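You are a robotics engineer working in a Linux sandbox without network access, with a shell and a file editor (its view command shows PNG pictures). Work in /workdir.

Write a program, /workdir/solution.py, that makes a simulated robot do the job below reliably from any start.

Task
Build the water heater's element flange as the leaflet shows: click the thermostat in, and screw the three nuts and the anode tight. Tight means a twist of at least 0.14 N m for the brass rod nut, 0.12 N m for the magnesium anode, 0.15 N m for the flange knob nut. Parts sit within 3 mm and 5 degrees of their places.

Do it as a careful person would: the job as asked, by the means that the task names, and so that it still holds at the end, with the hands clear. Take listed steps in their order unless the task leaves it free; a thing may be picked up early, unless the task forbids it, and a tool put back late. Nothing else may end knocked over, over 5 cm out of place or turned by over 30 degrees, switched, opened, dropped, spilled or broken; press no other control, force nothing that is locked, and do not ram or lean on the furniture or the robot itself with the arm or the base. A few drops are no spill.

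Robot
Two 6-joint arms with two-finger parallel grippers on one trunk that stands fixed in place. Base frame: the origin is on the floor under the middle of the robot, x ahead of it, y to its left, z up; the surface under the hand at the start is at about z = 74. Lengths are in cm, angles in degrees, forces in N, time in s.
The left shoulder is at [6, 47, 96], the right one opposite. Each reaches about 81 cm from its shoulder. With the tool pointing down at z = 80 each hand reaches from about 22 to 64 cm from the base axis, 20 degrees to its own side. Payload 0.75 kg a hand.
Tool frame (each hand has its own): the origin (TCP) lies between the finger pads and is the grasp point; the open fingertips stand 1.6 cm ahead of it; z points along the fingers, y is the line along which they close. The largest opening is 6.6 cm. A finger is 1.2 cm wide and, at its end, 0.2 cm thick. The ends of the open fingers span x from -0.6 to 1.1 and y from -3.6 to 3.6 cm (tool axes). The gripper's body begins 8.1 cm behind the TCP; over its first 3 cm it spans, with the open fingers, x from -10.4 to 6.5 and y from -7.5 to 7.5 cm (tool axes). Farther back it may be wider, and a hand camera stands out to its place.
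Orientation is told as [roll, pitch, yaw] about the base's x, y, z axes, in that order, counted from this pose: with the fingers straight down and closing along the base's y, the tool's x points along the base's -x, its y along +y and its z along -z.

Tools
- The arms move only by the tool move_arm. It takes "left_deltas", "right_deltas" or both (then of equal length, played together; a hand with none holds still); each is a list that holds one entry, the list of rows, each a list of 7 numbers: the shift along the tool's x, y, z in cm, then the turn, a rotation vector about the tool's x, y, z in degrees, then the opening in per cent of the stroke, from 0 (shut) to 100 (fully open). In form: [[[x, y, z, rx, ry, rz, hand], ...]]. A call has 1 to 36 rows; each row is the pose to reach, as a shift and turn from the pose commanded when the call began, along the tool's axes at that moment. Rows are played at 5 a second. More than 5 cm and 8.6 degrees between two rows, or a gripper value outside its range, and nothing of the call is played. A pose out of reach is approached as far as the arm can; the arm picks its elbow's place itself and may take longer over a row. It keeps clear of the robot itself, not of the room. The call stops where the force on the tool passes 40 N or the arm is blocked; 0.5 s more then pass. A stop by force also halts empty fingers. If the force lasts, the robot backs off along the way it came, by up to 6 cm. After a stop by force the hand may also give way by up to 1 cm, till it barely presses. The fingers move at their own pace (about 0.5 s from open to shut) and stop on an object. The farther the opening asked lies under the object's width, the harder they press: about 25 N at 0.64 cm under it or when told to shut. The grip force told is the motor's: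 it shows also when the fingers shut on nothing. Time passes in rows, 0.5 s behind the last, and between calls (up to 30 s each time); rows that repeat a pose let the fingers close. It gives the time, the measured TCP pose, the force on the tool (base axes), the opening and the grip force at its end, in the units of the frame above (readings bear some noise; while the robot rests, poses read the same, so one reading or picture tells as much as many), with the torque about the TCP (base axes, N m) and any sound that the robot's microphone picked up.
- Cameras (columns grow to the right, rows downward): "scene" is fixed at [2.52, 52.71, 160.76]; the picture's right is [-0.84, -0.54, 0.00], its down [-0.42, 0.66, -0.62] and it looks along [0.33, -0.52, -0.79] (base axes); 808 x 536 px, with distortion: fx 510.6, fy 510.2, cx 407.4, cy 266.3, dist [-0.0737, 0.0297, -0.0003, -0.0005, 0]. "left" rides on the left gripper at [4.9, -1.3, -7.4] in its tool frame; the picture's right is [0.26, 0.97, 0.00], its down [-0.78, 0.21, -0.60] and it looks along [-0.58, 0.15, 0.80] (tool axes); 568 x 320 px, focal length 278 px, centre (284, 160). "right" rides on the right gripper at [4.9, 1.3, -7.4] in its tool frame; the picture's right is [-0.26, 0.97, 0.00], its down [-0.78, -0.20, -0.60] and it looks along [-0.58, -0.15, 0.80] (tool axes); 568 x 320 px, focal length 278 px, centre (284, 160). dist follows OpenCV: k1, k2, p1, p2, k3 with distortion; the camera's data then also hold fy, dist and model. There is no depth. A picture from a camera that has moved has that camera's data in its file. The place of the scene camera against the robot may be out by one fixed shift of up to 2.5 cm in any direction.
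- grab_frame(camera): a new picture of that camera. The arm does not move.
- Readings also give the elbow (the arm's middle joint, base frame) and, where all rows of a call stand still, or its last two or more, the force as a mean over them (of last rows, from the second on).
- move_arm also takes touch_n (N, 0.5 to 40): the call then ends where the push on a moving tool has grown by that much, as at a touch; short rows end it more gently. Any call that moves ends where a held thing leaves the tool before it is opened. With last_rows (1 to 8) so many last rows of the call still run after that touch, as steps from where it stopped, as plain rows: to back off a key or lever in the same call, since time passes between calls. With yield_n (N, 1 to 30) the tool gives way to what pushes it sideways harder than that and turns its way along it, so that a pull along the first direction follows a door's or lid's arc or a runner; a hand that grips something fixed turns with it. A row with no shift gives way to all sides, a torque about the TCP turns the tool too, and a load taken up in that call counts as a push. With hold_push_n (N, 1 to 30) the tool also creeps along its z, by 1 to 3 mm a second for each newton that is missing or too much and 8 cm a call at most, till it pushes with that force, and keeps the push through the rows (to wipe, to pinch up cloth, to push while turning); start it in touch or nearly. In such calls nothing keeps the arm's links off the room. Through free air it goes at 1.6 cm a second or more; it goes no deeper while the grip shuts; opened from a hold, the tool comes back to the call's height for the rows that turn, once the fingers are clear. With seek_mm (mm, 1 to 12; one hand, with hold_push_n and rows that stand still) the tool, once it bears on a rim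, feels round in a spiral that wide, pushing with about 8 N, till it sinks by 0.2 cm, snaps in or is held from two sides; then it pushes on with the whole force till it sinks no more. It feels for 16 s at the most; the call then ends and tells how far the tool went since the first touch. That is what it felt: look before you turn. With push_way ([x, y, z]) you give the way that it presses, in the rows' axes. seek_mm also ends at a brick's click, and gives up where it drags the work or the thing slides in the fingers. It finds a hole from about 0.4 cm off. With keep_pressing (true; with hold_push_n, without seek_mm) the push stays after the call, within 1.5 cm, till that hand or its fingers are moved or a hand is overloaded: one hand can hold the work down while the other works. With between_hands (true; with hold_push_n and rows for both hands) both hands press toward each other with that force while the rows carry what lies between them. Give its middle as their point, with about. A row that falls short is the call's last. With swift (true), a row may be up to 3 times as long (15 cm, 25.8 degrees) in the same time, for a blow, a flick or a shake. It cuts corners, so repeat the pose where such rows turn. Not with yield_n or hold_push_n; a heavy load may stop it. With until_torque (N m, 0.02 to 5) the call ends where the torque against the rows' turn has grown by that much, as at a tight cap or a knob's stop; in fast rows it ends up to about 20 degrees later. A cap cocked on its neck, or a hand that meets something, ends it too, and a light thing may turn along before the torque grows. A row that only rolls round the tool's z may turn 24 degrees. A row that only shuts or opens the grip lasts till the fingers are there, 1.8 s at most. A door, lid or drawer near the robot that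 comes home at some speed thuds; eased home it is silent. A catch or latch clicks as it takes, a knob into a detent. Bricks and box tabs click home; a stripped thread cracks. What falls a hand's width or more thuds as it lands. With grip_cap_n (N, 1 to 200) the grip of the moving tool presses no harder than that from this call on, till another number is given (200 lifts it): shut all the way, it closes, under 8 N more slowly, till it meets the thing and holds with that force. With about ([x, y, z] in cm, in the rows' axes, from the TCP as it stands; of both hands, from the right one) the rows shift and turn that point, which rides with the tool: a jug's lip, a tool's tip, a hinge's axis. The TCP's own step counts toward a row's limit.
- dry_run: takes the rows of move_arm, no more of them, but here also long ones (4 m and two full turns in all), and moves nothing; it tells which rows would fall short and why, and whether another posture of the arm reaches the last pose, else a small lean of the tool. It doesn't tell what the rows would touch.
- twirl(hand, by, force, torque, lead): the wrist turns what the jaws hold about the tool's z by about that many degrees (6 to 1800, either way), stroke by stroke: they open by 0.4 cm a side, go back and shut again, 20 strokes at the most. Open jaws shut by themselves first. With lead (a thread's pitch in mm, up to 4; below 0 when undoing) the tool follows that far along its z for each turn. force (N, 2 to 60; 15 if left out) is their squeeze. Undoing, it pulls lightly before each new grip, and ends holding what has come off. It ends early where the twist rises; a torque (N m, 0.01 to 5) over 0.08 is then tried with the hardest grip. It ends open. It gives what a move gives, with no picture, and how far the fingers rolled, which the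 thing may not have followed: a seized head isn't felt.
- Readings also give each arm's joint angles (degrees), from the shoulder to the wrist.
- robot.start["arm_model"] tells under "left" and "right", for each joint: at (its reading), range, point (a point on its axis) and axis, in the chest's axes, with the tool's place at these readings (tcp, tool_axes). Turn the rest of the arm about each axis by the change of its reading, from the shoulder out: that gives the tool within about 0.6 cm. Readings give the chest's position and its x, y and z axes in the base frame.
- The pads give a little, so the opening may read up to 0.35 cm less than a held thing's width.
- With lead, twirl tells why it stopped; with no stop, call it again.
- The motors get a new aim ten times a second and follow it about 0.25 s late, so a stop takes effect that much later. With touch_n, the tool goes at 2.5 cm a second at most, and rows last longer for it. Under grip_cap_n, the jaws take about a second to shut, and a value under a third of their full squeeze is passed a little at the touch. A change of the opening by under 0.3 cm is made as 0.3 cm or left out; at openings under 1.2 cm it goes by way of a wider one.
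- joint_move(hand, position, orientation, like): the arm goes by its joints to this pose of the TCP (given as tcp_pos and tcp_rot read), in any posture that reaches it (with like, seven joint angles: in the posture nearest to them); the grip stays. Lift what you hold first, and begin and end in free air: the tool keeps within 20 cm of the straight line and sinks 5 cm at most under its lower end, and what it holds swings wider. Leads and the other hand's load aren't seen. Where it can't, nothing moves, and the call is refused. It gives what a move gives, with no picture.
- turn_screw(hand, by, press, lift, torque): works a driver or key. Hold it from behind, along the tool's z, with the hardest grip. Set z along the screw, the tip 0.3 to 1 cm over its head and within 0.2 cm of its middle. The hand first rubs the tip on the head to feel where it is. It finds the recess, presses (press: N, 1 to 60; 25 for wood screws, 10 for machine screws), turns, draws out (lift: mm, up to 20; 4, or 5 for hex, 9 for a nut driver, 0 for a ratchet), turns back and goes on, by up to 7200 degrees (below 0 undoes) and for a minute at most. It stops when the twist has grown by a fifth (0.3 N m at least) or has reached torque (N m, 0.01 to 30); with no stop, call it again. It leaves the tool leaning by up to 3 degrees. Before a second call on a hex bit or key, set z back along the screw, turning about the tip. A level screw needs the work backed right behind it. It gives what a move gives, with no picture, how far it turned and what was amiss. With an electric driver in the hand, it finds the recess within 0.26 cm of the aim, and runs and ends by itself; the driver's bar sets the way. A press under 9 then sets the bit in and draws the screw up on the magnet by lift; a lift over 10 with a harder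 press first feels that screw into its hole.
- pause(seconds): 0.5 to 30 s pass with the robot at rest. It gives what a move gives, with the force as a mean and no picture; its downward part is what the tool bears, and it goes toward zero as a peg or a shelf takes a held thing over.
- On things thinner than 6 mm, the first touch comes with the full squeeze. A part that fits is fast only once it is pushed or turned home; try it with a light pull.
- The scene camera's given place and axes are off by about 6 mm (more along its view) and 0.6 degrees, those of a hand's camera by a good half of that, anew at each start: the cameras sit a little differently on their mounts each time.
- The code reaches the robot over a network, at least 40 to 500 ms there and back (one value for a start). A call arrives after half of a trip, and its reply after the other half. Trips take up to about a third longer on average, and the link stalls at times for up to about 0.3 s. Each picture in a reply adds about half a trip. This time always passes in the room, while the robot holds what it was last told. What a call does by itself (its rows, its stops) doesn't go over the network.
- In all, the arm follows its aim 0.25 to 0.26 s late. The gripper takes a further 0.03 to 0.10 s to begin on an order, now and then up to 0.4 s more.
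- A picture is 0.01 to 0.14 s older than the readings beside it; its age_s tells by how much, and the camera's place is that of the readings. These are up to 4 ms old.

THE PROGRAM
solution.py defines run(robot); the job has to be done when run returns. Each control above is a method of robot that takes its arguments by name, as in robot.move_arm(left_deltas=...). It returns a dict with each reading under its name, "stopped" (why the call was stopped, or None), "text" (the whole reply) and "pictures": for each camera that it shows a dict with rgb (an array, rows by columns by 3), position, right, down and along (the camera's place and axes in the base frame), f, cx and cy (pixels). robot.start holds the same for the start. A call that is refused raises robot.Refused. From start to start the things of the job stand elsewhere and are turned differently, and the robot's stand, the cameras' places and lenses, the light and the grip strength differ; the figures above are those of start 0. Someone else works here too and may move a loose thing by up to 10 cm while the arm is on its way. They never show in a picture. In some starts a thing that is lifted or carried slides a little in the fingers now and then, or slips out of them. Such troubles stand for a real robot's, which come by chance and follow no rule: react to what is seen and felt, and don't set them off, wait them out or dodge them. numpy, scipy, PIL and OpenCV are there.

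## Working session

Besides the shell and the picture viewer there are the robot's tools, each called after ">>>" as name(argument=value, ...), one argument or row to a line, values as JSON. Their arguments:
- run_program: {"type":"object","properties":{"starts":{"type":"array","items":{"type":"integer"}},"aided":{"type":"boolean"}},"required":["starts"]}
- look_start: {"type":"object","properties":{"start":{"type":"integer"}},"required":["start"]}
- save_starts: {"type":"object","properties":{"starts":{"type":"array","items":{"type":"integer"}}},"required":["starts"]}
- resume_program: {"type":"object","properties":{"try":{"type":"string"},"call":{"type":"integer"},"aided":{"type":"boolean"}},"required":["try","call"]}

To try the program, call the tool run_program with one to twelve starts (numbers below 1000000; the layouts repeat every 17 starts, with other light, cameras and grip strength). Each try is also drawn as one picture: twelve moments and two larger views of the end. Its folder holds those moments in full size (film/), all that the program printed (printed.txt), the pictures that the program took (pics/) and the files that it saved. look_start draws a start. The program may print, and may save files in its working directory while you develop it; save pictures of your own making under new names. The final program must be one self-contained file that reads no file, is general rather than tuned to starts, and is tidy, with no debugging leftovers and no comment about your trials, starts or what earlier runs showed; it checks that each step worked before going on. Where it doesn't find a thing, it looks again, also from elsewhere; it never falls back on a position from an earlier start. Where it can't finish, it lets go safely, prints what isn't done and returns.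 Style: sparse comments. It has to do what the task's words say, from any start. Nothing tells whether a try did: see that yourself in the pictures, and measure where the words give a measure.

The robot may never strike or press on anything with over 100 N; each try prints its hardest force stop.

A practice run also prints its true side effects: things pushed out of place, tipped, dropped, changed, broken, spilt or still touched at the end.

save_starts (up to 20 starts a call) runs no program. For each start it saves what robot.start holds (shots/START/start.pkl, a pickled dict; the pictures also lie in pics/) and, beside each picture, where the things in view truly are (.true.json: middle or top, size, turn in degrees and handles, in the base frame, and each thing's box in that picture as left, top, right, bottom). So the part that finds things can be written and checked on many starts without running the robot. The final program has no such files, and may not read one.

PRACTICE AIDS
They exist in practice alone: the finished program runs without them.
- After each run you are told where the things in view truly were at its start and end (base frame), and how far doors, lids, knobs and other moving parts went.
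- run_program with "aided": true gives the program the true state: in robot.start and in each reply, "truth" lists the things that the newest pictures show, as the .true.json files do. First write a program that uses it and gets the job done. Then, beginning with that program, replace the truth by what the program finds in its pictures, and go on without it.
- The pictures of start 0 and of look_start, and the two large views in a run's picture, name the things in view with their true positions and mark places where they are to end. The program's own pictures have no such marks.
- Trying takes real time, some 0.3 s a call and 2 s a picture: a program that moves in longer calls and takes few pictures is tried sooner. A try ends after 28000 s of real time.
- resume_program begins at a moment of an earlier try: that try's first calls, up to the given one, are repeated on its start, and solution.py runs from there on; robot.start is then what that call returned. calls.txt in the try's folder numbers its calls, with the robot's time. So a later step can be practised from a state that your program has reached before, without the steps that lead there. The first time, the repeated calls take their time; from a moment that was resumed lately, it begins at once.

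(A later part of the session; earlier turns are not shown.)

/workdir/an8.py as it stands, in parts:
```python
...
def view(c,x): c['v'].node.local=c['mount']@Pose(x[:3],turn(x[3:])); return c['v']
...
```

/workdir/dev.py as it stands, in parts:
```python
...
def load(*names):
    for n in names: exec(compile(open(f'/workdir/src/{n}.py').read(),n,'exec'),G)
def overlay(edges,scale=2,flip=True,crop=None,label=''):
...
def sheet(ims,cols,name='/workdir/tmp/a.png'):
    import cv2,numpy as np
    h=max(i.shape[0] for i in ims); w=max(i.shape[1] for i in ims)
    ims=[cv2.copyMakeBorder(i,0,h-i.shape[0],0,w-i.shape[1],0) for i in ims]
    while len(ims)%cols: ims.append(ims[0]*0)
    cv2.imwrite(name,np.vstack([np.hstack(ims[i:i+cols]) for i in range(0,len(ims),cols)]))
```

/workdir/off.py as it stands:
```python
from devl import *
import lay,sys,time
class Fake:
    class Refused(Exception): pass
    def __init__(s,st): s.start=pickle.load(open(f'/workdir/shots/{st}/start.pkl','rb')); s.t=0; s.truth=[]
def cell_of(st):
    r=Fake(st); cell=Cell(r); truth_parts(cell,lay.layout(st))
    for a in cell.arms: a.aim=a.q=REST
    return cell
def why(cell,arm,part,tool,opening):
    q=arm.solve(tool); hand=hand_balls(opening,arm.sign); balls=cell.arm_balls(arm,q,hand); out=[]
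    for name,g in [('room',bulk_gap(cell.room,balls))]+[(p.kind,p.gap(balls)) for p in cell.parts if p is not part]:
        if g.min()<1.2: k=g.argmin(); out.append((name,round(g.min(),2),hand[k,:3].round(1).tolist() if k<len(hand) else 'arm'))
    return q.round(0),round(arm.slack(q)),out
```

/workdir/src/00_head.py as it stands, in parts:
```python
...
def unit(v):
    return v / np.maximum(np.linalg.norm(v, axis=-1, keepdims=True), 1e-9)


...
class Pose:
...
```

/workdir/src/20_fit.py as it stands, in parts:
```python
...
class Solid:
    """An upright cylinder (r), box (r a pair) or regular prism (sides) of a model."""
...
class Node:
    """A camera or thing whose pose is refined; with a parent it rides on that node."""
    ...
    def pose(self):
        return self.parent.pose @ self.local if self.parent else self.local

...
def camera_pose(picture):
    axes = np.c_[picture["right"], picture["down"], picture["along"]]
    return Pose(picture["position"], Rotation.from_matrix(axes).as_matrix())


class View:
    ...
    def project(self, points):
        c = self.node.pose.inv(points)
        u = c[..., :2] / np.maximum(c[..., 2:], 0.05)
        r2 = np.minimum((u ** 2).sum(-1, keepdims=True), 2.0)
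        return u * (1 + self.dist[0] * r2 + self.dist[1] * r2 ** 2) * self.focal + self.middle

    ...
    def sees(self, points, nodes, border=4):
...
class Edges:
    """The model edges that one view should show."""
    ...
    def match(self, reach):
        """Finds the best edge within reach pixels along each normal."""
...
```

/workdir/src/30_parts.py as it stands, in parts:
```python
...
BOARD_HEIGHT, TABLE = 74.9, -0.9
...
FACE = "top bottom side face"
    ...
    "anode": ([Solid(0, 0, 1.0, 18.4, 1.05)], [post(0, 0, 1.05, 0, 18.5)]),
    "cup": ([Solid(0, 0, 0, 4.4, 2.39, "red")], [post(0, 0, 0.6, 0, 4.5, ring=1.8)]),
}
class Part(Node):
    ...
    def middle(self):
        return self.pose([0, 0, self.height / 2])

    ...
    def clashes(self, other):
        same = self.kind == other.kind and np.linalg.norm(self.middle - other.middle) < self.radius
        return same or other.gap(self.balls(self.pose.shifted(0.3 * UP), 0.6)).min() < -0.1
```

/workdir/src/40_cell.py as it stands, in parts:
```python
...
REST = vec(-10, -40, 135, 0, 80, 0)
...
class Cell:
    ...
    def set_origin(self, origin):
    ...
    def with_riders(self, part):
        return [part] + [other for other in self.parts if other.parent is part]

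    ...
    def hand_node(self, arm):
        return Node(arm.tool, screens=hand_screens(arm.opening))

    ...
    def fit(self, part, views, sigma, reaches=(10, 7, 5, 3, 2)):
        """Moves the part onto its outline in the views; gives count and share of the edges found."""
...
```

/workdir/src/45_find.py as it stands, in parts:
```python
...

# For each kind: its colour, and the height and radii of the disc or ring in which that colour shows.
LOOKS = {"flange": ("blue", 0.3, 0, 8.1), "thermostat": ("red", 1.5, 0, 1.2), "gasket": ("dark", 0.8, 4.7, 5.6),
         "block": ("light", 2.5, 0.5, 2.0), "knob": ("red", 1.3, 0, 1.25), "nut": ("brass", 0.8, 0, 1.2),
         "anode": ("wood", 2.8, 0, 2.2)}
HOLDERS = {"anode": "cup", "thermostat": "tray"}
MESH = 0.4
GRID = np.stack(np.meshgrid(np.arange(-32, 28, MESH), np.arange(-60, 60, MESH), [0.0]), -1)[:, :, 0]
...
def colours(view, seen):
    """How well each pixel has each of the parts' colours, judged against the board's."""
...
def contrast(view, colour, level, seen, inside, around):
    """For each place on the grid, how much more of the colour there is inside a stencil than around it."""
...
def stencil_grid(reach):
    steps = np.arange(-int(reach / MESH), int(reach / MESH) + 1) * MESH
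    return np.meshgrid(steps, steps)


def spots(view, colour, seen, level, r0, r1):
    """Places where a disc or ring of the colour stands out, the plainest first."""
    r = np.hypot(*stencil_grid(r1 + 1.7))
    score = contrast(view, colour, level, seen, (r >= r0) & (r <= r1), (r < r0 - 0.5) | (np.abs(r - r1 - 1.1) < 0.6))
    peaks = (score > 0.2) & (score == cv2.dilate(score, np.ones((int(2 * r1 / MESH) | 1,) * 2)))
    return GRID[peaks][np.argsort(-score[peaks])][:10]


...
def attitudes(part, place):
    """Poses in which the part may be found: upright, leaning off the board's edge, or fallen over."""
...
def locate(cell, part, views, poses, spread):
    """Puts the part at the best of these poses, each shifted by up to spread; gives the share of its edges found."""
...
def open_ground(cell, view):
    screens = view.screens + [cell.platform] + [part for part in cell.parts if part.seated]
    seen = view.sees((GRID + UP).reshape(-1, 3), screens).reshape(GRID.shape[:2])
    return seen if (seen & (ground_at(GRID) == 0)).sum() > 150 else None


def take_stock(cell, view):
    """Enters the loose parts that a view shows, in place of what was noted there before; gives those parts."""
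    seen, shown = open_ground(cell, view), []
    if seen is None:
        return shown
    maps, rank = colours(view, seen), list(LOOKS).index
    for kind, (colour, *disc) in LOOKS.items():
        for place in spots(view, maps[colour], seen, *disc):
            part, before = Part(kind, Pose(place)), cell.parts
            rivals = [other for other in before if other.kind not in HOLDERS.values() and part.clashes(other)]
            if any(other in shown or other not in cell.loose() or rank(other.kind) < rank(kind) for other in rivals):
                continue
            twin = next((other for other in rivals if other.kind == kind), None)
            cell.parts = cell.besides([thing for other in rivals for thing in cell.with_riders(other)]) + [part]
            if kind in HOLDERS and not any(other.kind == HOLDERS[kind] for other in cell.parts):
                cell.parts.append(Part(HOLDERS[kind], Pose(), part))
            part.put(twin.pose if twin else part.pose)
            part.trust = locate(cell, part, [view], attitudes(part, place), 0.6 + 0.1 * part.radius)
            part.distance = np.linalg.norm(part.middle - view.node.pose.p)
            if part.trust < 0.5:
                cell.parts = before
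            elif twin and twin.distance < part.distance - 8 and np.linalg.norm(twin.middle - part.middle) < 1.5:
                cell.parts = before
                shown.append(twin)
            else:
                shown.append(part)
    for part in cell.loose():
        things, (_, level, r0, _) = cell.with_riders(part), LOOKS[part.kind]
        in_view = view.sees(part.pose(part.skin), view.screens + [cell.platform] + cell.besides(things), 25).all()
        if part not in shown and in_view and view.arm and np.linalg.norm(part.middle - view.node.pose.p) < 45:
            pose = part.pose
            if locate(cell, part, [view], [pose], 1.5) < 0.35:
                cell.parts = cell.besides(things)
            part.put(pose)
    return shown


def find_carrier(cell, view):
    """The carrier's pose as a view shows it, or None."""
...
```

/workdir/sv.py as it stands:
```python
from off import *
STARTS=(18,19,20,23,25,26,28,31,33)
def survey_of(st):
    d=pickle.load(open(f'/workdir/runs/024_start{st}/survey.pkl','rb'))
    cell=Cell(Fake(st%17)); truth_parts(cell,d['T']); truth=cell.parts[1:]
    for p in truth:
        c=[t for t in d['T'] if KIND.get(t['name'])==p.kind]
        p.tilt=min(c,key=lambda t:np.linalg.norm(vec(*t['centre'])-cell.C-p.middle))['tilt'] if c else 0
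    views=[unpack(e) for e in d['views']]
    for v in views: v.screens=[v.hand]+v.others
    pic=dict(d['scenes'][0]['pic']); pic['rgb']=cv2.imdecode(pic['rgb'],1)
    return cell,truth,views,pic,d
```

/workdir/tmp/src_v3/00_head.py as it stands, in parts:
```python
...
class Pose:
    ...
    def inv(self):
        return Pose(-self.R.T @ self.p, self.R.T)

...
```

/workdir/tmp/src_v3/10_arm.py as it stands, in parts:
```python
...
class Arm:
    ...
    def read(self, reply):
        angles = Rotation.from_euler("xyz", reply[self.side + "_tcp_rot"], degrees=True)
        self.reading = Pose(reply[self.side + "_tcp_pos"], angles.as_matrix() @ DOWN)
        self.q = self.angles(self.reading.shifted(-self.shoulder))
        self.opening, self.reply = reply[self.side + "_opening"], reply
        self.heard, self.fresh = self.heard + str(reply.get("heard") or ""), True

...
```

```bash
            raise Trouble(f"no room to turn the {part.kind}")

    def pose(self, turned):
        return Pose(self.part.pose.p, rot_z(-turned)) @ self.grip.pose

    def path(self, start, end, step=7.5):
        angles = np.linspace(start, end, int(np.ceil(abs(end - start) / step)) + 1)
        return [self.arm.solve(self.pose(a).shifted(self.bias)) for a in angles]

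    def begin(self):
        arm, pose = self.arm, self.pose(self.swing / 2)
        self.cell.make_way(arm, self.path(0, self.swing, 20))
        self.cell.travel(arm, arm.solve(backed(pose)), grip=self.grip.opening)
        arm.glide(pose.shifted(0.6 * UP), pace=1.2)
        arm.glide(pose, pace=0.4)

    def turns_left(self):
        """Looks how high the part stands and what the hand is off by."""
        cell, arm, part, ends = self.cell, self.arm, self.part, []
        self.bias += 0.7 * (self.pose(self.swing / 2).p - arm.tool.p)
        cell.loosen(0.1)
        view, axis = cell.look(arm), part.pose.p[:2]
        for z in np.linspace(self.home, self.caught, 4):
            part.put(Pose([*axis, z]))
            ends.append((cell.fit(part, [view], [0.1, 0.1, 0.3, 0.3, 0.3, 0.1])[1], *part.pose.p))
        share, *seen = max(ends)
        part.put(Pose(seen)); cell.fit(part, [view], [0.01]*6, (2,))
        note("turns", share, part, part.pose.p, view.score[:2], self.bias, cell.errors[36:])
        part.put(Pose([*axis, np.clip(seen[2], self.home, self.caught)]))
        if share < 0.3:
            raise Trouble(f"the {part.kind} does not show on its thread")
        return (part.pose.p[2] - self.home) / self.pitch

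    def rub(self, turns):
        """Spins the loose part by drawing each finger along it in turn."""
        arm = self.arm
        self.part.put(at_height(self.part.pose, max(self.home, self.part.pose.p[2] - turns * self.pitch / 2)))
        pose = self.pose(self.swing / 2).shifted(self.bias)
        ahead = unit(pose.R[:, 2] * [1, 1, 0])
        left = np.cross(UP, ahead)
        loop = [(-1, -1), (0, -1), (1, -1), (1, 0), (1, 1), (0, 1), (-1, 1), (-1, 0)]
        path = [arm.strained(arm.solve(pose.shifted((1.2 * a + 0.35) * ahead + 0.25 * b * left)), self.force * b * left)
                for a, b in loop]
        arm.play(path * round(3.5 * turns) + [arm.solve(pose)], pace=1.5, grip=self.grip.width + 0.5, free=False)

    def twist(self):
        """One stroke with the hardest grip; tells whether the twist rose to that of a tight part."""
        arm, tight = self.arm, False
        arm.play(self.path(self.swing / 2, 0), grip=self.grip.opening, free=False)
        arm.squeeze(0)
        if not self.grip.holds(arm):
            raise Trouble(f"the grip missed the {self.part.kind}")
        try:
            arm.play(self.path(0, self.swing, 4), pace=4, free=False, until_torque=TIGHT)
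        except Trouble:
            tight = "torque grew" in arm.reply["stopped"]
        turned = wrap(self.grip.heading - bearing(arm.tool.R[:, 2]))
        note("twist", turned, self.pose(turned).step_to(arm.tool)[:3], state(arm), arm.reply["stopped"], arm.heard[-30:])
        arm.relax()
        arm.squeeze(self.grip.opening)
        arm.play(self.path(turned, self.swing / 2))
        return tight


def screw_home(cell, part):
    strokes, firm = Strokes(cell, part), 0
    note("strokes", strokes.arm.side, strokes.grip.heading, strokes.swing, strokes.grip.tilt)
    strokes.begin()
    for _ in range(16):
        turns = strokes.turns_left()
        if firm >= 2 and turns < 2.2:
            strokes.arm.glide(backed(strokes.arm.tool), pace=0.8)
            return
        if not firm or turns >= 2.2:
            strokes.rub(min(turns + 0.75, 3))
            if turns > 2.25:
                continue
            strokes.turns_left()
        firm = firm + 1 if strokes.twist() else 0
    raise Trouble(f"the {part.kind} does not get tight")


def start_thread(cell, plan):
    part = plan.part
    entry, caught = THREADS[part.kind][:2]
    options = {"mark": (0, 0, 4), "distance": 20, "sway": 0.4} if part.kind == "anode" else {}
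    thread_on(cell, plan, entry, **options)
    release(plan)
    seat(part, Pose([*plan.goal.p[:2], caught]))


# ---------------------------------------------------------------- the job

def back_off(cell, arm):
    """Frees the empty hand from whatever it is at."""
    if cell.gaps(arm, [arm.q]).min() < 1.5:
        arm.relax()
        arm.squeeze(max(arm.grip, arm.opening + 1))
        arm.glide(backed(arm.tool), pace=0.8, free=False)


def recover(cell, keep):
    """Gets both hands clear after a mishap; a part still held is kept, or put back where it came from."""
    plan = cell.plan
    for arm in cell.arms:
        if arm.held:
            arm.relax()
            if not plan.grip.holds(arm):
                let_go(arm)
                plan.part.put(resting(plan.part, plan.part.middle, rot_z(plan.part.pose.yaw)))
        if arm.held:
            clear = plan.entry + 1.5 if np.linalg.norm((plan.part.pose.p - plan.goal.p)[:2]) < 3 else 3
            arm.glide(arm.tool.shifted(max(0.1, clear - plan.part.pose.p[2]) * UP), pace=0.8, free=False)
            if not keep:
                set_down(cell, plan, plan.start.pose)
        else:
            back_off(cell, arm)


def persist(cell, action, attempts=6):
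    for attempt in range(1, attempts + 1):
        try:
            return action()
        except Trouble as trouble:
            print(f"Attempt {attempt}: {trouble}")
            note("TROUBLE", str(trouble)); snapshot(cell)
            for _ in range(3):
                try:
                    recover(cell, keep=attempt % 2)
                    break
                except Trouble as trouble:
                    print(f"While backing off: {trouble}")
    raise Trouble("too many mishaps")


def install(cell, kind, goal, entry, mount):
    """Fetches a part and mounts it at its goal, where it meets the work at the height entry."""
    def attempt():
        if not any(arm.held for arm in cell.arms):
            fetch(cell, kind, goal, entry).entry = entry
        mount(cell, cell.plan)

    persist(cell, attempt)
    return cell.plan.part


def screw_on(cell, kind, axis):
    entry, caught = THREADS[kind][:2]
    part = install(cell, kind, Pose([*axis, caught]), entry, start_thread)
    persist(cell, lambda: screw_home(cell, part), 3)


def on_flange(cell, point):
    return next(part for part in cell.parts if part.kind == "flange" and part.seated).pose([*point, 0])[:2]


def leaflet(cell):
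    """The steps of the job, each with what it is to bring about."""
    blocks = [Pose([*ROD, PEDESTAL_TOP + level * BLOCK_HEIGHT]) for level in range(5)]
    return [("finding the carrier", lambda: persist(cell, lambda: survey(cell), 2)),
            ("thermostat", lambda: install(cell, "thermostat", Pose([*SOCKET, 1.0]), SOCKET_TOP, click_thermostat)),
            *[(f"block {n}", functools.partial(install, cell, "block", goal, ROD_TOP, stack_block)) for n, goal in enumerate(blocks, 1)],
            ("rod nut", lambda: screw_on(cell, "nut", ROD)),
            ("flange", lambda: install(cell, "flange", Pose([0, 0, SHOULDER_TOP]), 19, fit_flange)),
            ("gasket", lambda: install(cell, "gasket", Pose([*on_flange(cell, (0, 0)), 4.45]), 19.1, fit_gasket)),
            *[(f"knob nut {n}", functools.partial(screw_on, cell, "knob", stud)) for n, stud in enumerate(STUDS, 1)],
            ("anode", lambda: screw_on(cell, "anode", on_flange(cell, BOSS)))]
E
python - <<'E'
p='/workdir/src/50_grasp.py'; s=open(p).read()
s=s.replace('''        self.opening = min(FULL_OPENING, width + (1.1 if width < 1.5 else 1.5))
''','''        self.opening = min(FULL_OPENING, width + (1.1 if width < 1.5 else 1.5))

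    def holds(self, arm):
        return abs(arm.opening + 0.1 - self.width) < 0.45
''')
s=s.replace("self.score, self.part, self.start, self.arm = least, start.part, start, None","self.score, self.part, self.start, self.arm, self.entry = least, start.part, start, None, 0.0")
open(p,'w').write(s)
p='/workdir/src/30_parts.py'; s=open(p).read()
s=s.replace("PEDESTAL_TOP, ROD_TOP, SHOULDER_TOP, STUD_TOP, BLOCK_HEIGHT = 3.6, 17.8, 3.5, 5.4, 2.6","PEDESTAL_TOP, ROD_TOP, SOCKET_TOP, SHOULDER_TOP, STUD_TOP = 3.6, 17.8, 1.5, 3.5, 5.4\nBLOCK_HEIGHT, GASKET_SEAT = 2.6, 3.75")
open(p,'w').write(s)
p='/workdir/src/40_cell.py'; s=open(p).read()
s=s.replace("self.mishaps, self.scene_fix = [], Pose()","self.mishaps, self.plan, self.scene = [], None, None")
open(p,'w').write(s)
p='/workdir/src/45_find.py'; s=open(p).read()
s=s.replace("Node(cell.scene_fix @ cell.origin.inv @ camera_pose(picture))","Node(cell.origin.inv @ camera_pose(picture))")
open(p,'w').write(s)
p='/workdir/devl.py'; s=open(p).read()
s=s.replace("    return v","    v.arm=True\n    return v")
open(p,'w').write(s)
E
cat > an23.py <<'E'
from sv import *
import sys
def report(cell,truth,tag):
    good=[];bad=[];left=list(truth)
    for part in cell.loose():
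        m=[t for t in left if t.kind==part.kind and np.linalg.norm((t.middle-part.middle)[:2])<2.5]
        if m: left.remove(m[0]); good.append('%s%d/%.1f%s'%(part.kind[0],100*part.trust,np.linalg.norm((m[0].middle-part.middle)[:2]),('L%d:%d'%(part.pose.lean,m[0].tilt) if part.pose.lean>3 or m[0].tilt>3 else '')+('y%d'%wrap(part.pose.yaw-m[0].pose.yaw) if part.kind in KEYED else '')))
        else: bad.append('%s%d(%d,%d)'%(part.kind[0],100*part.trust,*part.middle[:2]))
    print('  ',tag,' '.join(sorted(good)),'| BAD',' '.join(bad),'| MISS',[t.kind for t in left if t.kind in LOOKS],len(cell.parts)-len(cell.loose()))
for st in STARTS:
    cell,truth,views,pic,d=survey_of(st); C=cell.C; cell.parts=[cell.carrier]
    for a in cell.arms: a.aim=a.q=REST
    t0=time.time(); O=Pose([48,0,BOARD_HEIGHT]); cell.set_origin(O)
    v=View(pic,Node(O.inv@camera_pose(pic))); v.screens=[cell.hand_node(a) for a in cell.arms]
    p=find_carrier(cell,v)
    O=O@p; cell.set_origin(O); v.node.local=O.inv@camera_pose(pic); v.screens=[cell.hand_node(a) for a in cell.arms]
    take_stock(cell,v); report(cell,truth,st); cell.set_origin(Pose(C))
    for k,w in enumerate(views):
        take_stock(cell,w)
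        if len(sys.argv)>1: report(cell,truth,k)
    report(cell,truth,'%.0fs'%(time.time()-t0))
E
python an23.py
```

```text
   18 a50/1.7 b55/0.3 b61/0.2L24:24 b65/0.2 b69/0.2 b69/0.3 f73/0.4y-2 g88/0.3 k70/0.2 k73/0.6 n79/0.1 t53/0.4y2 | BAD  | MISS [] 3
   48s a50/1.7 b58/0.3 b59/0.1 b67/0.2 b72/0.2 b73/0.1L25:24 f79/0.1y0 g91/0.1 k62/0.1 k72/0.1 n78/0.0 t71/0.1y0 | BAD b55(-19,10) a54(-22,31) b50(14,3) | MISS [] 3
   19 b68/0.1 b68/0.1 b70/0.1 b74/0.1 b75/0.2 f79/0.1y0 g89/0.1L9:9 k75/0.1 k76/0.1L179:0 n78/0.1 t73/0.2y-1 | BAD  | MISS ['anode'] 2
   55s b61/0.2 b62/0.0 b68/0.2 b74/0.1 b74/0.2 f72/0.1y-1 g89/0.2L6:9 k64/0.1 n83/0.2 t77/0.2y0 | BAD g54(8,-54) b51(15,17) b50(20,22) t60(-19,-30) | MISS ['knob', 'anode'] 2
   20 a65/0.6 b66/0.4 b67/0.4 b70/0.3 b72/0.5 b74/0.5L10:16 f73/0.3y0 g87/0.4L8:8 k72/0.6 k81/0.1 n82/0.2 t67/0.4y0 | BAD  | MISS [] 3
   47s a65/0.6 b63/0.2 b67/0.2L11:16 b71/0.2 b72/0.2 b73/0.2 f68/0.1y0 k63/2.2 n57/0.2 t75/0.2y0 | BAD b54(15,-11) f52(4,-55) f64(3,-47) k58(11,-32) b53(27,19) b55(27,-1) b52(23,0) t57(-9,-1) k73(11,-35) | MISS ['gasket', 'knob'] 3
   23 a50/1.9 b57/0.5 b69/0.5 b70/0.6 b72/0.4 b83/0.2 f76/0.4y0 g79/0.7 k82/0.3 n81/0.4 t79/0.4y0 | BAD  | MISS ['knob'] 3
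   52s a50/1.9 b60/0.1 b62/0.1 b68/0.2 b69/0.1 b70/0.1 f77/0.0y0 g88/0.1 k57/0.3L90:90 k75/0.1 n75/0.1 t74/0.1y-2 | BAD a50(3,-31) b62(27,4) g68(20,11) b50(7,2) b53(18,-8) | MISS [] 3
   25 b67/1.0 b68/0.3 b71/0.9 b78/0.5 b79/1.1 f77/0.6y0 g88/1.0 k68/0.9L90:90 k82/0.5 n74/0.4 t67/0.8y0 | BAD  | MISS ['anode'] 2
   44s b53/0.3 b62/0.2 b67/0.2 b67/0.2 b76/0.3 f77/0.0y0 g89/0.2 k67/0.1L90:90 k79/0.1 n72/0.1 t72/0.3y0 | BAD b55(27,3) | MISS ['anode'] 2
   26 a59/1.9 b61/0.1 b62/0.1 b62/0.2 b66/0.2 b73/0.2 f75/0.1y0 g87/0.4 k77/0.2 k81/0.2 n81/0.1 t62/0.1y0 | BAD  | MISS [] 3
   68s a59/1.9 b54/0.3 b68/0.0 b71/0.2 b72/0.1 b76/0.2 g91/0.1 k65/0.1 n83/0.2 t77/0.1y0 | BAD b50(27,10) b52(7,0) t69(-8,31) b50(21,14) k50(-8,32) f75(-2,-19) t58(11,-2) | MISS ['flange', 'knob'] 3
   28 b55/0.2 b58/0.2 b65/0.2 b68/0.1 b77/0.1 f77/0.1y0 g88/0.1 k75/0.2 k81/0.1 n51/0.2L89:90 t65/0.0y0 | BAD  | MISS ['anode'] 2
   46s b52/0.2 b55/0.6 b58/0.2 b64/0.1 b68/0.1 f70/0.1y0 g91/0.3 k63/0.1 k77/0.3 n56/0.2L89:90 t70/0.2y0 | BAD k56(2,-50) k54(2,-47) a50(-22,36) | MISS ['anode'] 3
   31 a54/1.1 b63/0.6 b65/0.8 b68/0.7L25:19 b68/0.8 b72/0.3 f71/0.6y0 g89/0.4 k81/0.3 n69/0.4 t63/0.8y0 | BAD  | MISS ['knob'] 3
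   41s a54/1.1 b53/0.2L18:19 b56/0.1 b58/0.0 b59/0.1 b65/0.8 f76/0.1y-2 g91/0.2 k52/0.4L90:90 n55/0.2 t64/0.1y2 | BAD g52(10,-28) b59(27,0) t64(-11,-3) a73(9,-35) | MISS ['knob'] 3
   33 b57/0.5 b61/0.6 b65/0.5L10:15 b66/0.4 b72/0.2 f73/0.4y1 g85/0.3L6:9 k82/0.3 k82/0.5 n81/0.3 t79/0.6y0 | BAD a52(5,-33) | MISS ['anode'] 3
   42s b50/0.1 b50/0.1 b57/0.1L10:15 b65/0.2 b73/0.3L10:0 f70/0.2y-3 g90/0.1L10:9 k60/0.1 k64/0.1L179:0 n70/0.2 t69/0.2y0 | BAD a52(5,-33) b65(27,0) | MISS ['anode'] 3
```

```bash
cd /workdir && cat > an24.py <<'E'
from sv import *
rows=[];ims=[]
for st in STARTS:
    cell,truth,views,pic,d=survey_of(st); C=cell.C; cell.parts=[cell.carrier]
    for a in cell.arms: a.aim=a.q=REST
    O=Pose([48,0,BOARD_HEIGHT]); cell.set_origin(O)
    v=View(pic,Node(O.inv@camera_pose(pic))); v.screens=[cell.hand_node(a) for a in cell.arms]
    O=O@find_carrier(cell,v); cell.set_origin(O); v.node.local=O.inv@camera_pose(pic); v.screens=[cell.hand_node(a) for a in cell.arms]
    print(st,[int(w.e['ok']) for w in views])
    for k,w in enumerate([v]+views):
        if k==1: cell.set_origin(Pose(C))
        if k and not w.e['ok']: continue
        cell.parts=[cell.carrier]; seen=open_ground(cell,w); maps=colours(w,seen)
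        for kind,(colour,level,r0,r1) in LOOKS.items():
            r=np.hypot(*stencil_grid(r1+1.7)); score=contrast(w,maps[colour],level,seen,(r>=r0)&(r<=r1),(r<r0-0.5)|(np.abs(r-r1-1.1)<0.6))
            for place in spots(w,maps[colour],seen,level,r0,r1):
                part=Part(kind,Pose(place)); cell.parts=[cell.carrier,part]
                if part.clashes(cell.carrier): continue
                if kind in HOLDERS: cell.parts.append(Part(HOLDERS[kind],Pose(),part))
                t=locate(cell,part,[w],attitudes(part,place),0.6+0.1*part.radius); e=cell.found[0]
                cell.fit(part,[w],[0.01]*6,(2,)); e=cell.found[0]
                i=np.abs(GRID-place).sum(-1).argmin(); vis=w.sees(part.pose(part.skin),w.screens+[cell.platform]).mean()
                dist=min([np.linalg.norm((t_.middle-part.middle)[:2]) for t_ in truth if t_.kind==kind])
                hole=(e.solid==len(part.solids)-1)&(e.thing==0); hs=(e.strength*(np.abs(e.offset)<1.1))[hole].mean() if hole.any() else -1
                rows.append((kind,st,k,dist,t,score.ravel()[i],vis,hs,len(e.pixels),*part.middle[:2]))
                if kind=='anode' and dist<3 and len(ims)<12:
                    c=w.project(part.middle).astype(int); R=70 if k==0 else 130
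                    ims.append(cv2.resize(overlay(e,3,False,(max(c[0]-R,0),max(c[1]-R,0),c[0]+R,c[1]+R),'%d %d %.1f %.2f'%(st,k,dist,t)),(420,420)))
pickle.dump(rows,open('tmp/cand.pkl','wb')); sheet(ims,4)
E
python an24.py; cat > an25.py <<'E'
import pickle,numpy as np
np.set_printoptions(precision=2,suppress=True,linewidth=200)
rows=pickle.load(open('/workdir/tmp/cand.pkl','rb'))
for kind in dict.fromkeys(r[0] for r in rows):
    a=np.array([r[1:] for r in rows if r[0]==kind]); T=a[a[:,2]<1.3]; F=a[(a[:,2]>=1.3)&(a[:,3]>0.42)]
    print(kind,len(T),'trust',np.percentile(T[:,3],[2,10,50]) if len(T) else '','score',np.percentile(T[:,4],[2,10,50])if len(T) else '','vis',np.percentile(T[:,5],[2,10,50])if len(T) else '','hole',np.percentile(T[:,6],[2,10,50])if len(T) else '','false',len(F))
    print(F[np.argsort(-F[:,3])][:9])
E
python an25.py
```

```text
18 [1, 1, 1, 1, 1, 0, 1, 1, 1, 1]
19 [1, 1, 1, 1, 1, 1, 0, 1, 1, 1, 1, 1, 0]
20 [1, 1, 1, 1, 0, 1, 1, 1, 0]
23 [1, 1, 1, 1, 1, 1, 0, 1, 1, 1, 1, 0]
25 [1, 1, 1, 1, 0, 1, 1, 1, 0]
26 [1, 1, 1, 1, 1, 1, 0, 1, 1, 1, 1, 1, 1, 0]
28 [1, 1, 1, 1, 1, 1, 1, 1, 0]
31 [1, 1, 1, 1, 1, 0, 1, 1, 1, 0]
33 [1, 1, 1, 1, 1, 1, 1, 1, 1, 1, 0]
flange 42 trust [0.42 0.58 0.74] score [0.61 0.7  0.82] vis [0.24 0.33 0.85] hole [-1.   -1.    0.42] false 3
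[[ 26.     8.     6.62   0.74   0.9    0.51   0.69 186.    -4.   -18.61]
 [ 26.    13.     5.09   0.72   0.78   0.62   0.   125.    -2.27 -19.29]
 [ 19.     3.     3.74   0.47   0.21   0.72  -1.   144.     5.83 -18.91]]
thermostat 22 trust [0.31 0.61 0.68] score [0.35 0.82 0.94] vis [0.57 1.   1.  ] hole [0.21 0.58 0.68] false 4
[[ 26.    11.     2.39   0.66   0.83   1.     0.75  57.    -8.82  31.61]
 [ 20.     8.    36.44   0.49   0.96   0.3   -1.    28.    -8.28  -2.43]
 [ 18.     9.    76.32   0.44   0.55   1.     0.71 117.   -15.58 -42.04]
 [ 31.     9.    64.71   0.43   1.     0.34   0.    39.   -24.6  -28.8 ]]
gasket 23 trust [0.76 0.85 0.89] score [0.35 0.72 0.93] vis [0.59 0.62 1.  ] hole [0.85 0.94 0.97] false 6
[[ 26.     4.     1.88   0.86   0.68   0.68   0.99  27.   -16.61 -33.63]
 [ 18.     3.     1.4    0.85   0.78   0.55   0.99  25.   -17.77 -24.  ]
 [ 23.     3.    56.56   0.68   0.25   0.89   0.76  58.    20.18  11.68]
 [ 23.     4.     1.46   0.5    0.55   1.     0.54  38.    -3.8  -38.05]
 [ 31.     7.    26.18   0.46   0.34   0.68   0.54  39.    12.16 -28.7 ]
 [ 25.     2.    67.36   0.44   0.23   0.66   0.56  28.    21.03  21.29]]
block 191 trust [0.4  0.48 0.66] score [0.72 1.18 1.49] vis [0.42 0.58 1.  ] hole [-1.    0.39  0.89] false 57
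[[ 33.     8.    17.77   0.65   0.63   1.     0.99  21.    27.82  -0.07]
 [ 19.     3.    20.74   0.64   0.49   0.42  -1.    13.    15.3   15.61]
 [ 23.     2.    35.09   0.63   0.56   1.     0.5   29.    27.41   4.65]
 [ 31.     8.    37.64   0.6    0.61   1.     0.5   26.    27.52   0.33]
 [ 25.     2.    39.39   0.56   0.6    1.     0.5   24.    27.68   3.07]
 [ 20.     7.    34.22   0.55   0.63   1.     0.49  31.    27.54  -1.1 ]
 [ 20.     1.    40.47   0.54   0.64   1.     0.5   35.    16.   -11.66]
 [ 26.     2.     6.03   0.54   0.66   1.     0.5   38.    13.6   -0.31]
 [ 20.     6.    19.49   0.54   0.63   0.58   0.69  19.    27.78  19.99]]
knob 87 trust [0.25 0.51 0.72] score [0.32 0.54 0.79] vis [0.22 0.42 1.  ] hole [-1.   -0.13  0.97] false 41
[[ 28.     1.     4.47   0.77   0.72   0.67   0.91  23.     3.83 -48.91]
 [ 20.     3.     2.15   0.76   0.78   1.     0.77  29.    12.26 -36.98]
 [ 18.     3.     5.54   0.73   0.79   1.     0.78  29.   -17.26 -47.74]
 [ 33.     3.     1.8    0.73   0.81   1.     0.77  29.   -18.32 -32.95]
 [ 26.     2.     1.67   0.66   0.77   1.     0.87  34.     9.94  -2.87]
 [ 26.     3.     2.62   0.65   0.76   1.     0.53  26.    13.89  -4.26]
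 [ 18.     3.     2.97   0.62   0.74   1.     0.75  29.   -15.64 -39.39]
 [ 26.     3.     3.47   0.62   0.44   1.     0.86  30.     8.55  -1.35]
 [ 23.     0.    42.04   0.59   0.83   1.     0.52  28.    -8.78  34.5 ]]
nut 50 trust [0.46 0.51 0.7 ] score [0.29 0.49 0.93] vis [0.33 0.54 1.  ] hole [-1.    0.45  0.93] false 46
[[ 20.     6.     7.58   0.68   0.2    1.     0.97  30.    -8.72  -1.64]
 [ 20.     6.     7.57   0.68   0.2    1.     0.97  30.    -8.71  -1.63]
 [ 20.     6.     7.57   0.68   0.2    1.     0.97  30.    -8.72  -1.62]
 [ 20.     6.     7.57   0.68   0.2    1.     0.97  30.    -8.73  -1.63]
 [ 20.     6.     7.57   0.68   0.2    1.     0.97  30.    -8.72  -1.63]
 [ 20.     6.     7.57   0.68   0.2    1.     0.97  30.    -8.73  -1.63]
 [ 20.     6.     7.56   0.68   0.2    1.     0.97  30.    -8.74  -1.63]
 [ 18.    10.    52.25   0.67   0.25   1.     0.98  26.   -16.12 -42.81]
 [ 20.     6.     7.58   0.66   0.2    1.     0.97  31.    -8.73  -1.65]]
anode 8 trust [0.04 0.1  0.35] score [0.31 0.32 0.47] vis [0.16 0.3  0.65] hole [-0.79  0.06  0.7 ] false 8
[[ 19.     3.    11.46   0.53   0.27   0.92   0.76  48.    18.09 -38.91]
 [ 23.     0.     1.94   0.51   0.68   1.     0.77  81.     5.38 -37.07]
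 [ 28.     5.    78.24   0.5    0.28   0.6    0.78  84.   -22.3   36.54]
 [ 18.     0.     1.66   0.44   0.53   1.     0.67  56.     7.41 -37.61]
 [ 33.     0.     3.08   0.44   0.72   1.     0.69  66.     5.12 -33.56]
 [ 31.     9.     1.3    0.43   0.62   0.85   0.7  100.     5.78 -36.45]
 [ 23.     6.    72.87   0.43   0.46   0.79   0.67 128.    -8.81  35.13]
 [ 26.     0.     1.91   0.43   0.49   1.     0.72  53.     6.23 -34.25]]
```

View /workdir/tmp/a.png

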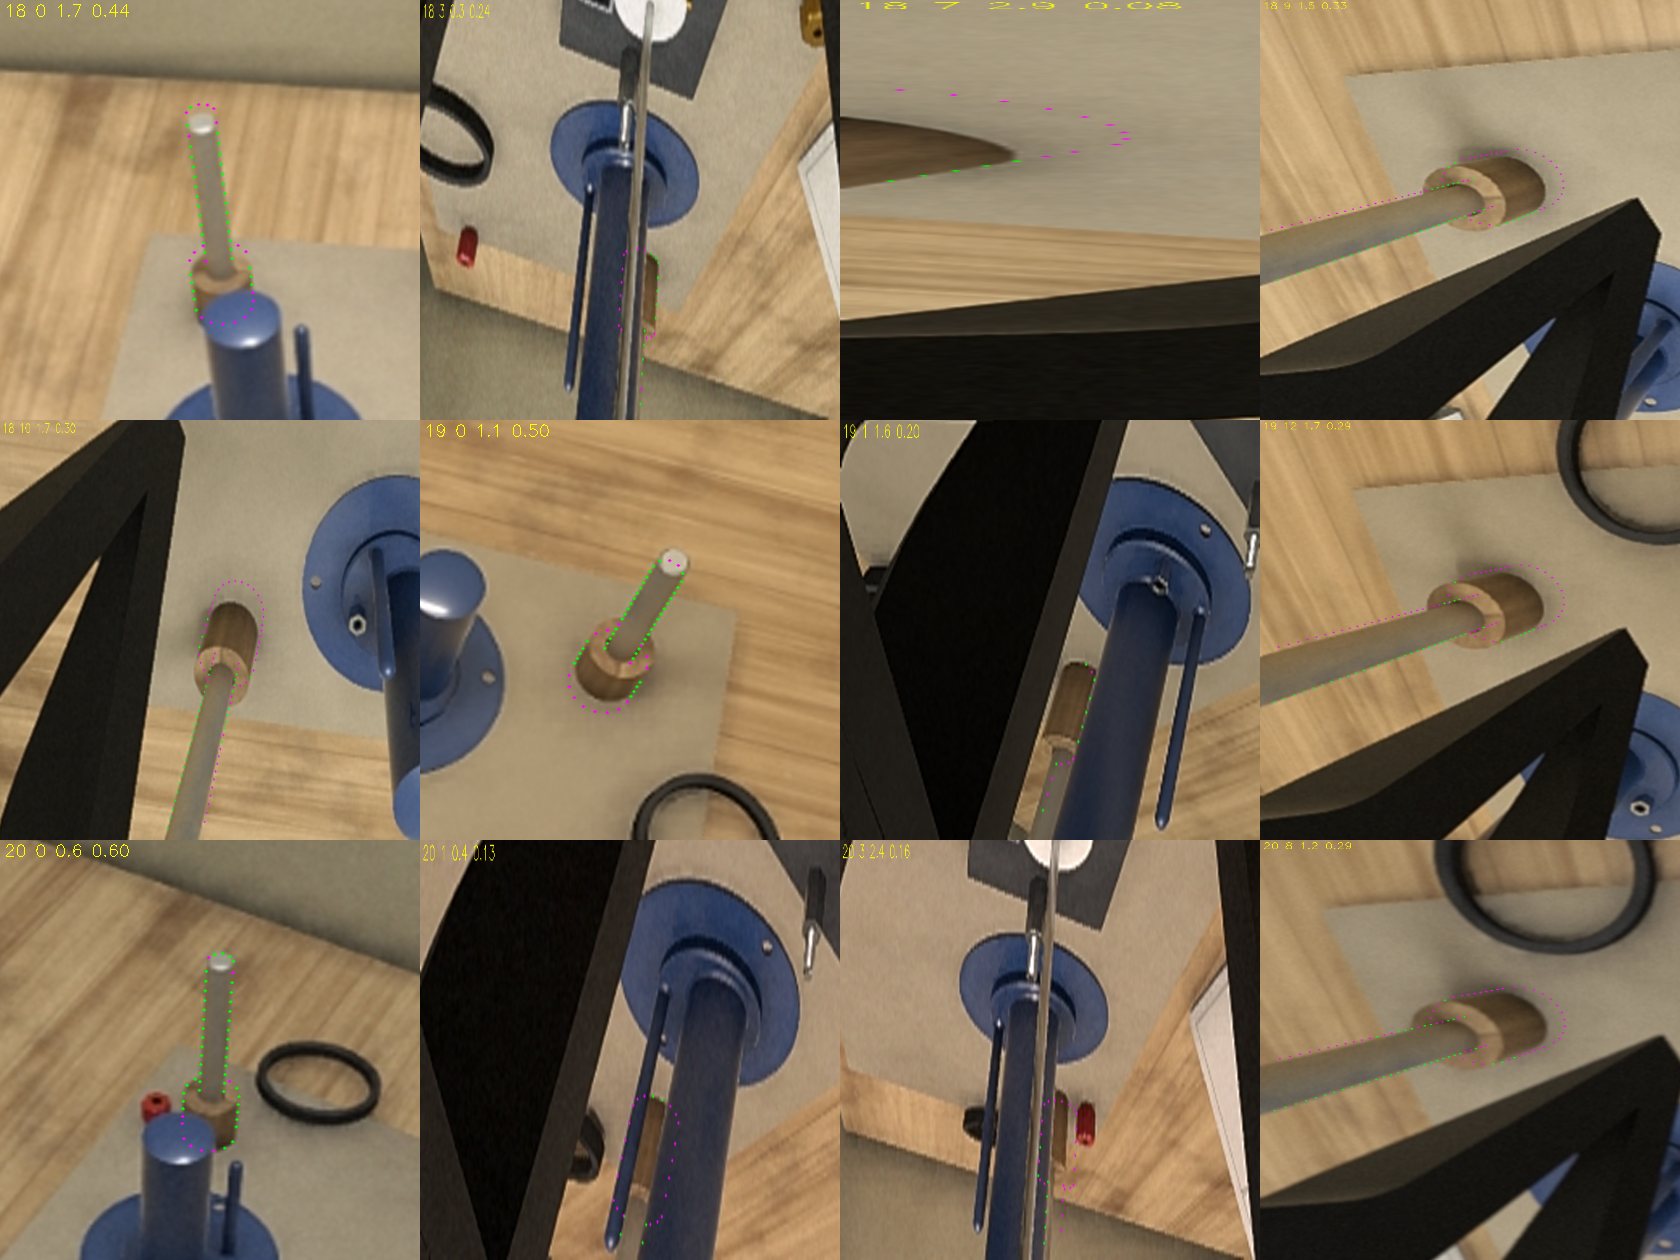

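```bash
cd /workdir && python - <<'E'
p='/workdir/src/45_find.py'; s=open(p).read()
s=s.replace('''# For each kind: its colour, and the height and radii of the disc or ring in which that colour shows.
LOOKS = {"flange": ("blue", 0.3, 0, 8.1), "thermostat": ("red", 1.5, 0, 1.2), "gasket": ("dark", 0.8, 4.7, 5.6),
         "block": ("light", 2.5, 0.5, 2.0), "knob": ("red", 1.3, 0, 1.25), "nut": ("brass", 0.8, 0, 1.2),
         "anode": ("wood", 2.8, 0, 2.2)}''','''# For each kind: its colour, the height and radii of the disc or ring in which that shows, its least contrast,
# and how far from that spot the part may be.
LOOKS = {"flange": ("blue", 0.3, 0, 8.1, 0.45, 1.5), "thermostat": ("red", 1.5, 0, 1.2, 0.3, 0.9),
         "gasket": ("dark", 0.8, 4.7, 5.6, 0.4, 1.0), "block": ("light", 2.5, 0.5, 2.0, 0.72, 0.9),
         "knob": ("red", 1.3, 0, 1.25, 0.33, 0.8), "nut": ("brass", 0.8, 0, 1.2, 0.33, 0.8),
         "anode": ("wood", 1.6, 0, 2.2, 0.3, 2.5)}''')
s=s.replace("def spots(view, colour, seen, level, r0, r1):","def spots(view, colour, seen, level, r0, r1, least):")
s=s.replace("peaks = (score > 0.2) & (score == cv2.dilate(score, np.ones((int(2 * r1 / MESH) | 1,) * 2)))","score = cv2.GaussianBlur(score.astype(np.float32), (0, 0), 0.5)\n    peaks = (score > least) & (score == cv2.dilate(score, np.ones((int(2 * r1 / MESH) | 1,) * 2)))")
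s=s.replace("for kind, (colour, *disc) in LOOKS.items():","for kind, (colour, *disc, spread) in LOOKS.items():")
s=s.replace("attitudes(part, place), 0.6 + 0.1 * part.radius)","attitudes(part, place), spread)")
s=s.replace("        things, (_, level, r0, _) = cell.with_riders(part), LOOKS[part.kind]\n","        things = cell.with_riders(part)\n")
s=s.replace('''.reshape(GRID.shape[:2])
    return seen if''','''.reshape(GRID.shape[:2])
    seen &= unit(view.node.pose.p - GRID)[..., 2] > 0.42
    return seen if''')
open(p,'w').write(s)
p='/workdir/src/30_parts.py'; s=open(p).read()
s=s.replace('"cup": ([Solid(0, 0, 0, 4.4, 2.39, "red")]','"cup": ([Solid(0, 0, 0, 4.4, 2.3, "any", FACE)]')
open(p,'w').write(s)
E
sed -i 's/        take_stock(cell,w)/        if not w.e["ok"]: continue\n        take_stock(cell,w)/' an23.py
cat > an26.py <<'E'
from sv import *
ims=[]
cell,truth,views,pic,d=survey_of(26)
for k in (7,8,9,11,12,13):
    w=views[k-1]; e=Edges(w,cell.parts,[]).match(2); ims.append(overlay(e,1,True,None,'%d %s'%(k,w.e['side'])))
    print(k,[(t['name'],t['centre'],t['yaw']) for t in w.e['truth'] if 'sheath' in t['name'] or 'thermo' in t['name']])
sheet(ims,3)
E
python an26.py; python an23.py
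```

```text
7 [('sheathed flange', [43.6, -21.3, 82.7], 80.0), ('stem thermostat', [34.5, 36.5, 81.1], -90.0)]
8 [('sheathed flange', [39.5, -16.0, 82.7], 80.0), ('stem thermostat', [34.5, 36.5, 81.1], -90.0)]
9 [('sheathed flange', [39.5, -16.0, 82.7], 80.0), ('stem thermostat', [34.5, 36.5, 81.1], -90.0)]
11 [('sheathed flange', [40.2, -16.7, 82.7], 81.0), ('stem thermostat', [34.5, 36.5, 81.1], -90.0)]
12 [('sheathed flange', [41.2, -16.7, 82.7], 79.0), ('stem thermostat', [34.5, 36.5, 81.1], -90.0)]
13 [('sheathed flange', [41.2, -16.7, 82.7], 79.0), ('stem thermostat', [34.5, 36.5, 81.1], -90.0)]
   18 a72/0.7 b55/0.3 b64/0.1L24:24 b67/0.2 b69/0.2 b69/0.2 f74/0.3y-2 g88/0.3 k66/0.2 k76/0.7 n79/0.1 t54/0.5y2 | BAD  | MISS [] 3
   19s a84/0.2 b58/0.6 b61/0.1 b68/0.1 b70/0.1L20:24 b76/0.1 f79/0.1y0 g91/0.1 k62/0.1 k69/0.1 n78/0.1 t71/0.1y0 | BAD a78(10,-35) | MISS [] 3
   19 a78/0.1 b68/0.0 b68/0.1 b72/0.2 b73/0.0 b74/0.0 f80/0.1y0 g89/0.1L9:9 k76/0.1L179:0 k79/0.1L179:0 n74/0.1 t73/0.1y-1 | BAD  | MISS [] 3
   20s a78/0.2 b62/0.0 b64/0.2 b67/0.1 b71/0.1 b74/0.1 f69/0.1y0 g89/0.2L6:9 k61/0.1 k75/0.1 n83/0.2 t75/0.1y0 | BAD  | MISS [] 3
   20 a74/0.5 b64/0.4 b69/0.6 b70/0.4 b72/0.4 b75/0.5L10:16 f73/0.3y0 g87/0.4L8:8 k72/0.6 k81/0.1 n82/0.2 t67/0.4y0 | BAD  | MISS [] 3
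   18s a70/0.2 b60/0.2 b62/0.0 b62/0.2 b65/0.1 b70/0.1L17:16 f60/0.1y0 g87/0.4L7:8 k72/0.6 n59/0.2 t73/0.0y0 | BAD b55(20,-15) t54(-9,-1) | MISS ['knob'] 3
   23 a76/0.8 b59/0.4 b61/0.5 b66/0.4 b75/0.4 b83/0.2 f76/0.4y0 g79/0.7 k82/0.4 n81/0.4 t73/0.4y0 | BAD  | MISS ['knob'] 3
   19s a79/0.1 b51/0.1 b56/0.0 b57/0.1 b64/0.1 b69/0.2 f69/0.0y179 g90/0.1 k57/0.3L90:90 k67/0.1 n70/0.1 t67/0.1y0 | BAD  | MISS [] 3
   25 b67/1.0 b68/0.4 b71/0.9 b79/0.5 b79/1.1 f76/0.6y0 g88/1.0 k70/0.9L89:90 k82/0.5 n78/0.4 t66/0.8y0 | BAD  | MISS ['anode'] 2
   16s a75/0.2 b57/0.1 b59/0.3L18:0 b61/0.2 b68/0.2 b77/0.1 f72/0.1y-1 g89/0.3 k70/0.1 k70/0.9L89:90 n72/0.1 t72/0.0y0 | BAD  | MISS [] 3
   26 a72/0.2 b60/0.1 b61/0.1 b62/0.1 b66/0.2 b71/0.2 f75/0.1y0 g87/0.4 k77/0.1 k77/0.2 n81/0.1 t61/0.1y0 | BAD  | MISS [] 3
   26s a77/0.1 b52/0.2 b53/0.1 b67/0.1 b70/0.1 b72/0.1 g89/0.2 k65/0.1 k70/0.0 n83/0.1 t75/0.0y0 | BAD b53(8,0) f70(-2,-19) | MISS ['flange'] 3
   28 a70/0.1 b54/0.1 b55/0.2 b60/0.2 b65/0.1 b76/0.1 f77/0.1y0 g88/0.3 k79/0.3 k81/0.1 t64/0.0y0 | BAD  | MISS ['nut'] 3
   15s a78/0.3 b52/0.2 b56/0.2 b66/0.1 b66/0.1 b79/0.2 f75/0.1y0 g91/0.3 k63/0.1 k80/0.3 n59/0.2L89:90 t71/0.2y0 | BAD  | MISS [] 3
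   31 a73/1.1 b63/0.6 b67/0.9 b68/0.7L25:19 b68/0.8 b76/0.3 f70/0.6y2 g89/1.1 k81/0.3 n73/0.4 t65/0.8y0 | BAD  | MISS ['knob'] 3
   19s a73/1.1 b54/0.1 b55/0.1 b64/0.3 b67/0.9 b68/0.7L25:19 f75/0.1y0 g90/0.2 k57/0.3L89:90 n51/0.1L90:0 t60/0.1y0 | BAD a53(-24,2) t66(-11,-2) a76(7,-35) | MISS ['knob'] 3
   33 a72/0.4 b63/0.6 b63/0.6 b65/0.5L11:15 b67/0.4 b72/0.2 f73/0.4y1 g87/0.3L5:9 k82/0.3 k82/0.5 n81/0.4 t79/0.6y0 | BAD  | MISS [] 3
   22s a72/0.1 b51/0.1 b53/0.1 b59/0.1L10:15 b65/0.2 b73/0.4L10:0 f70/0.2y1 g87/0.2L0:9 k63/0.1 k82/0.5 n70/0.2 t69/0.2y0 | BAD a60(-22,36) | MISS [] 3
```

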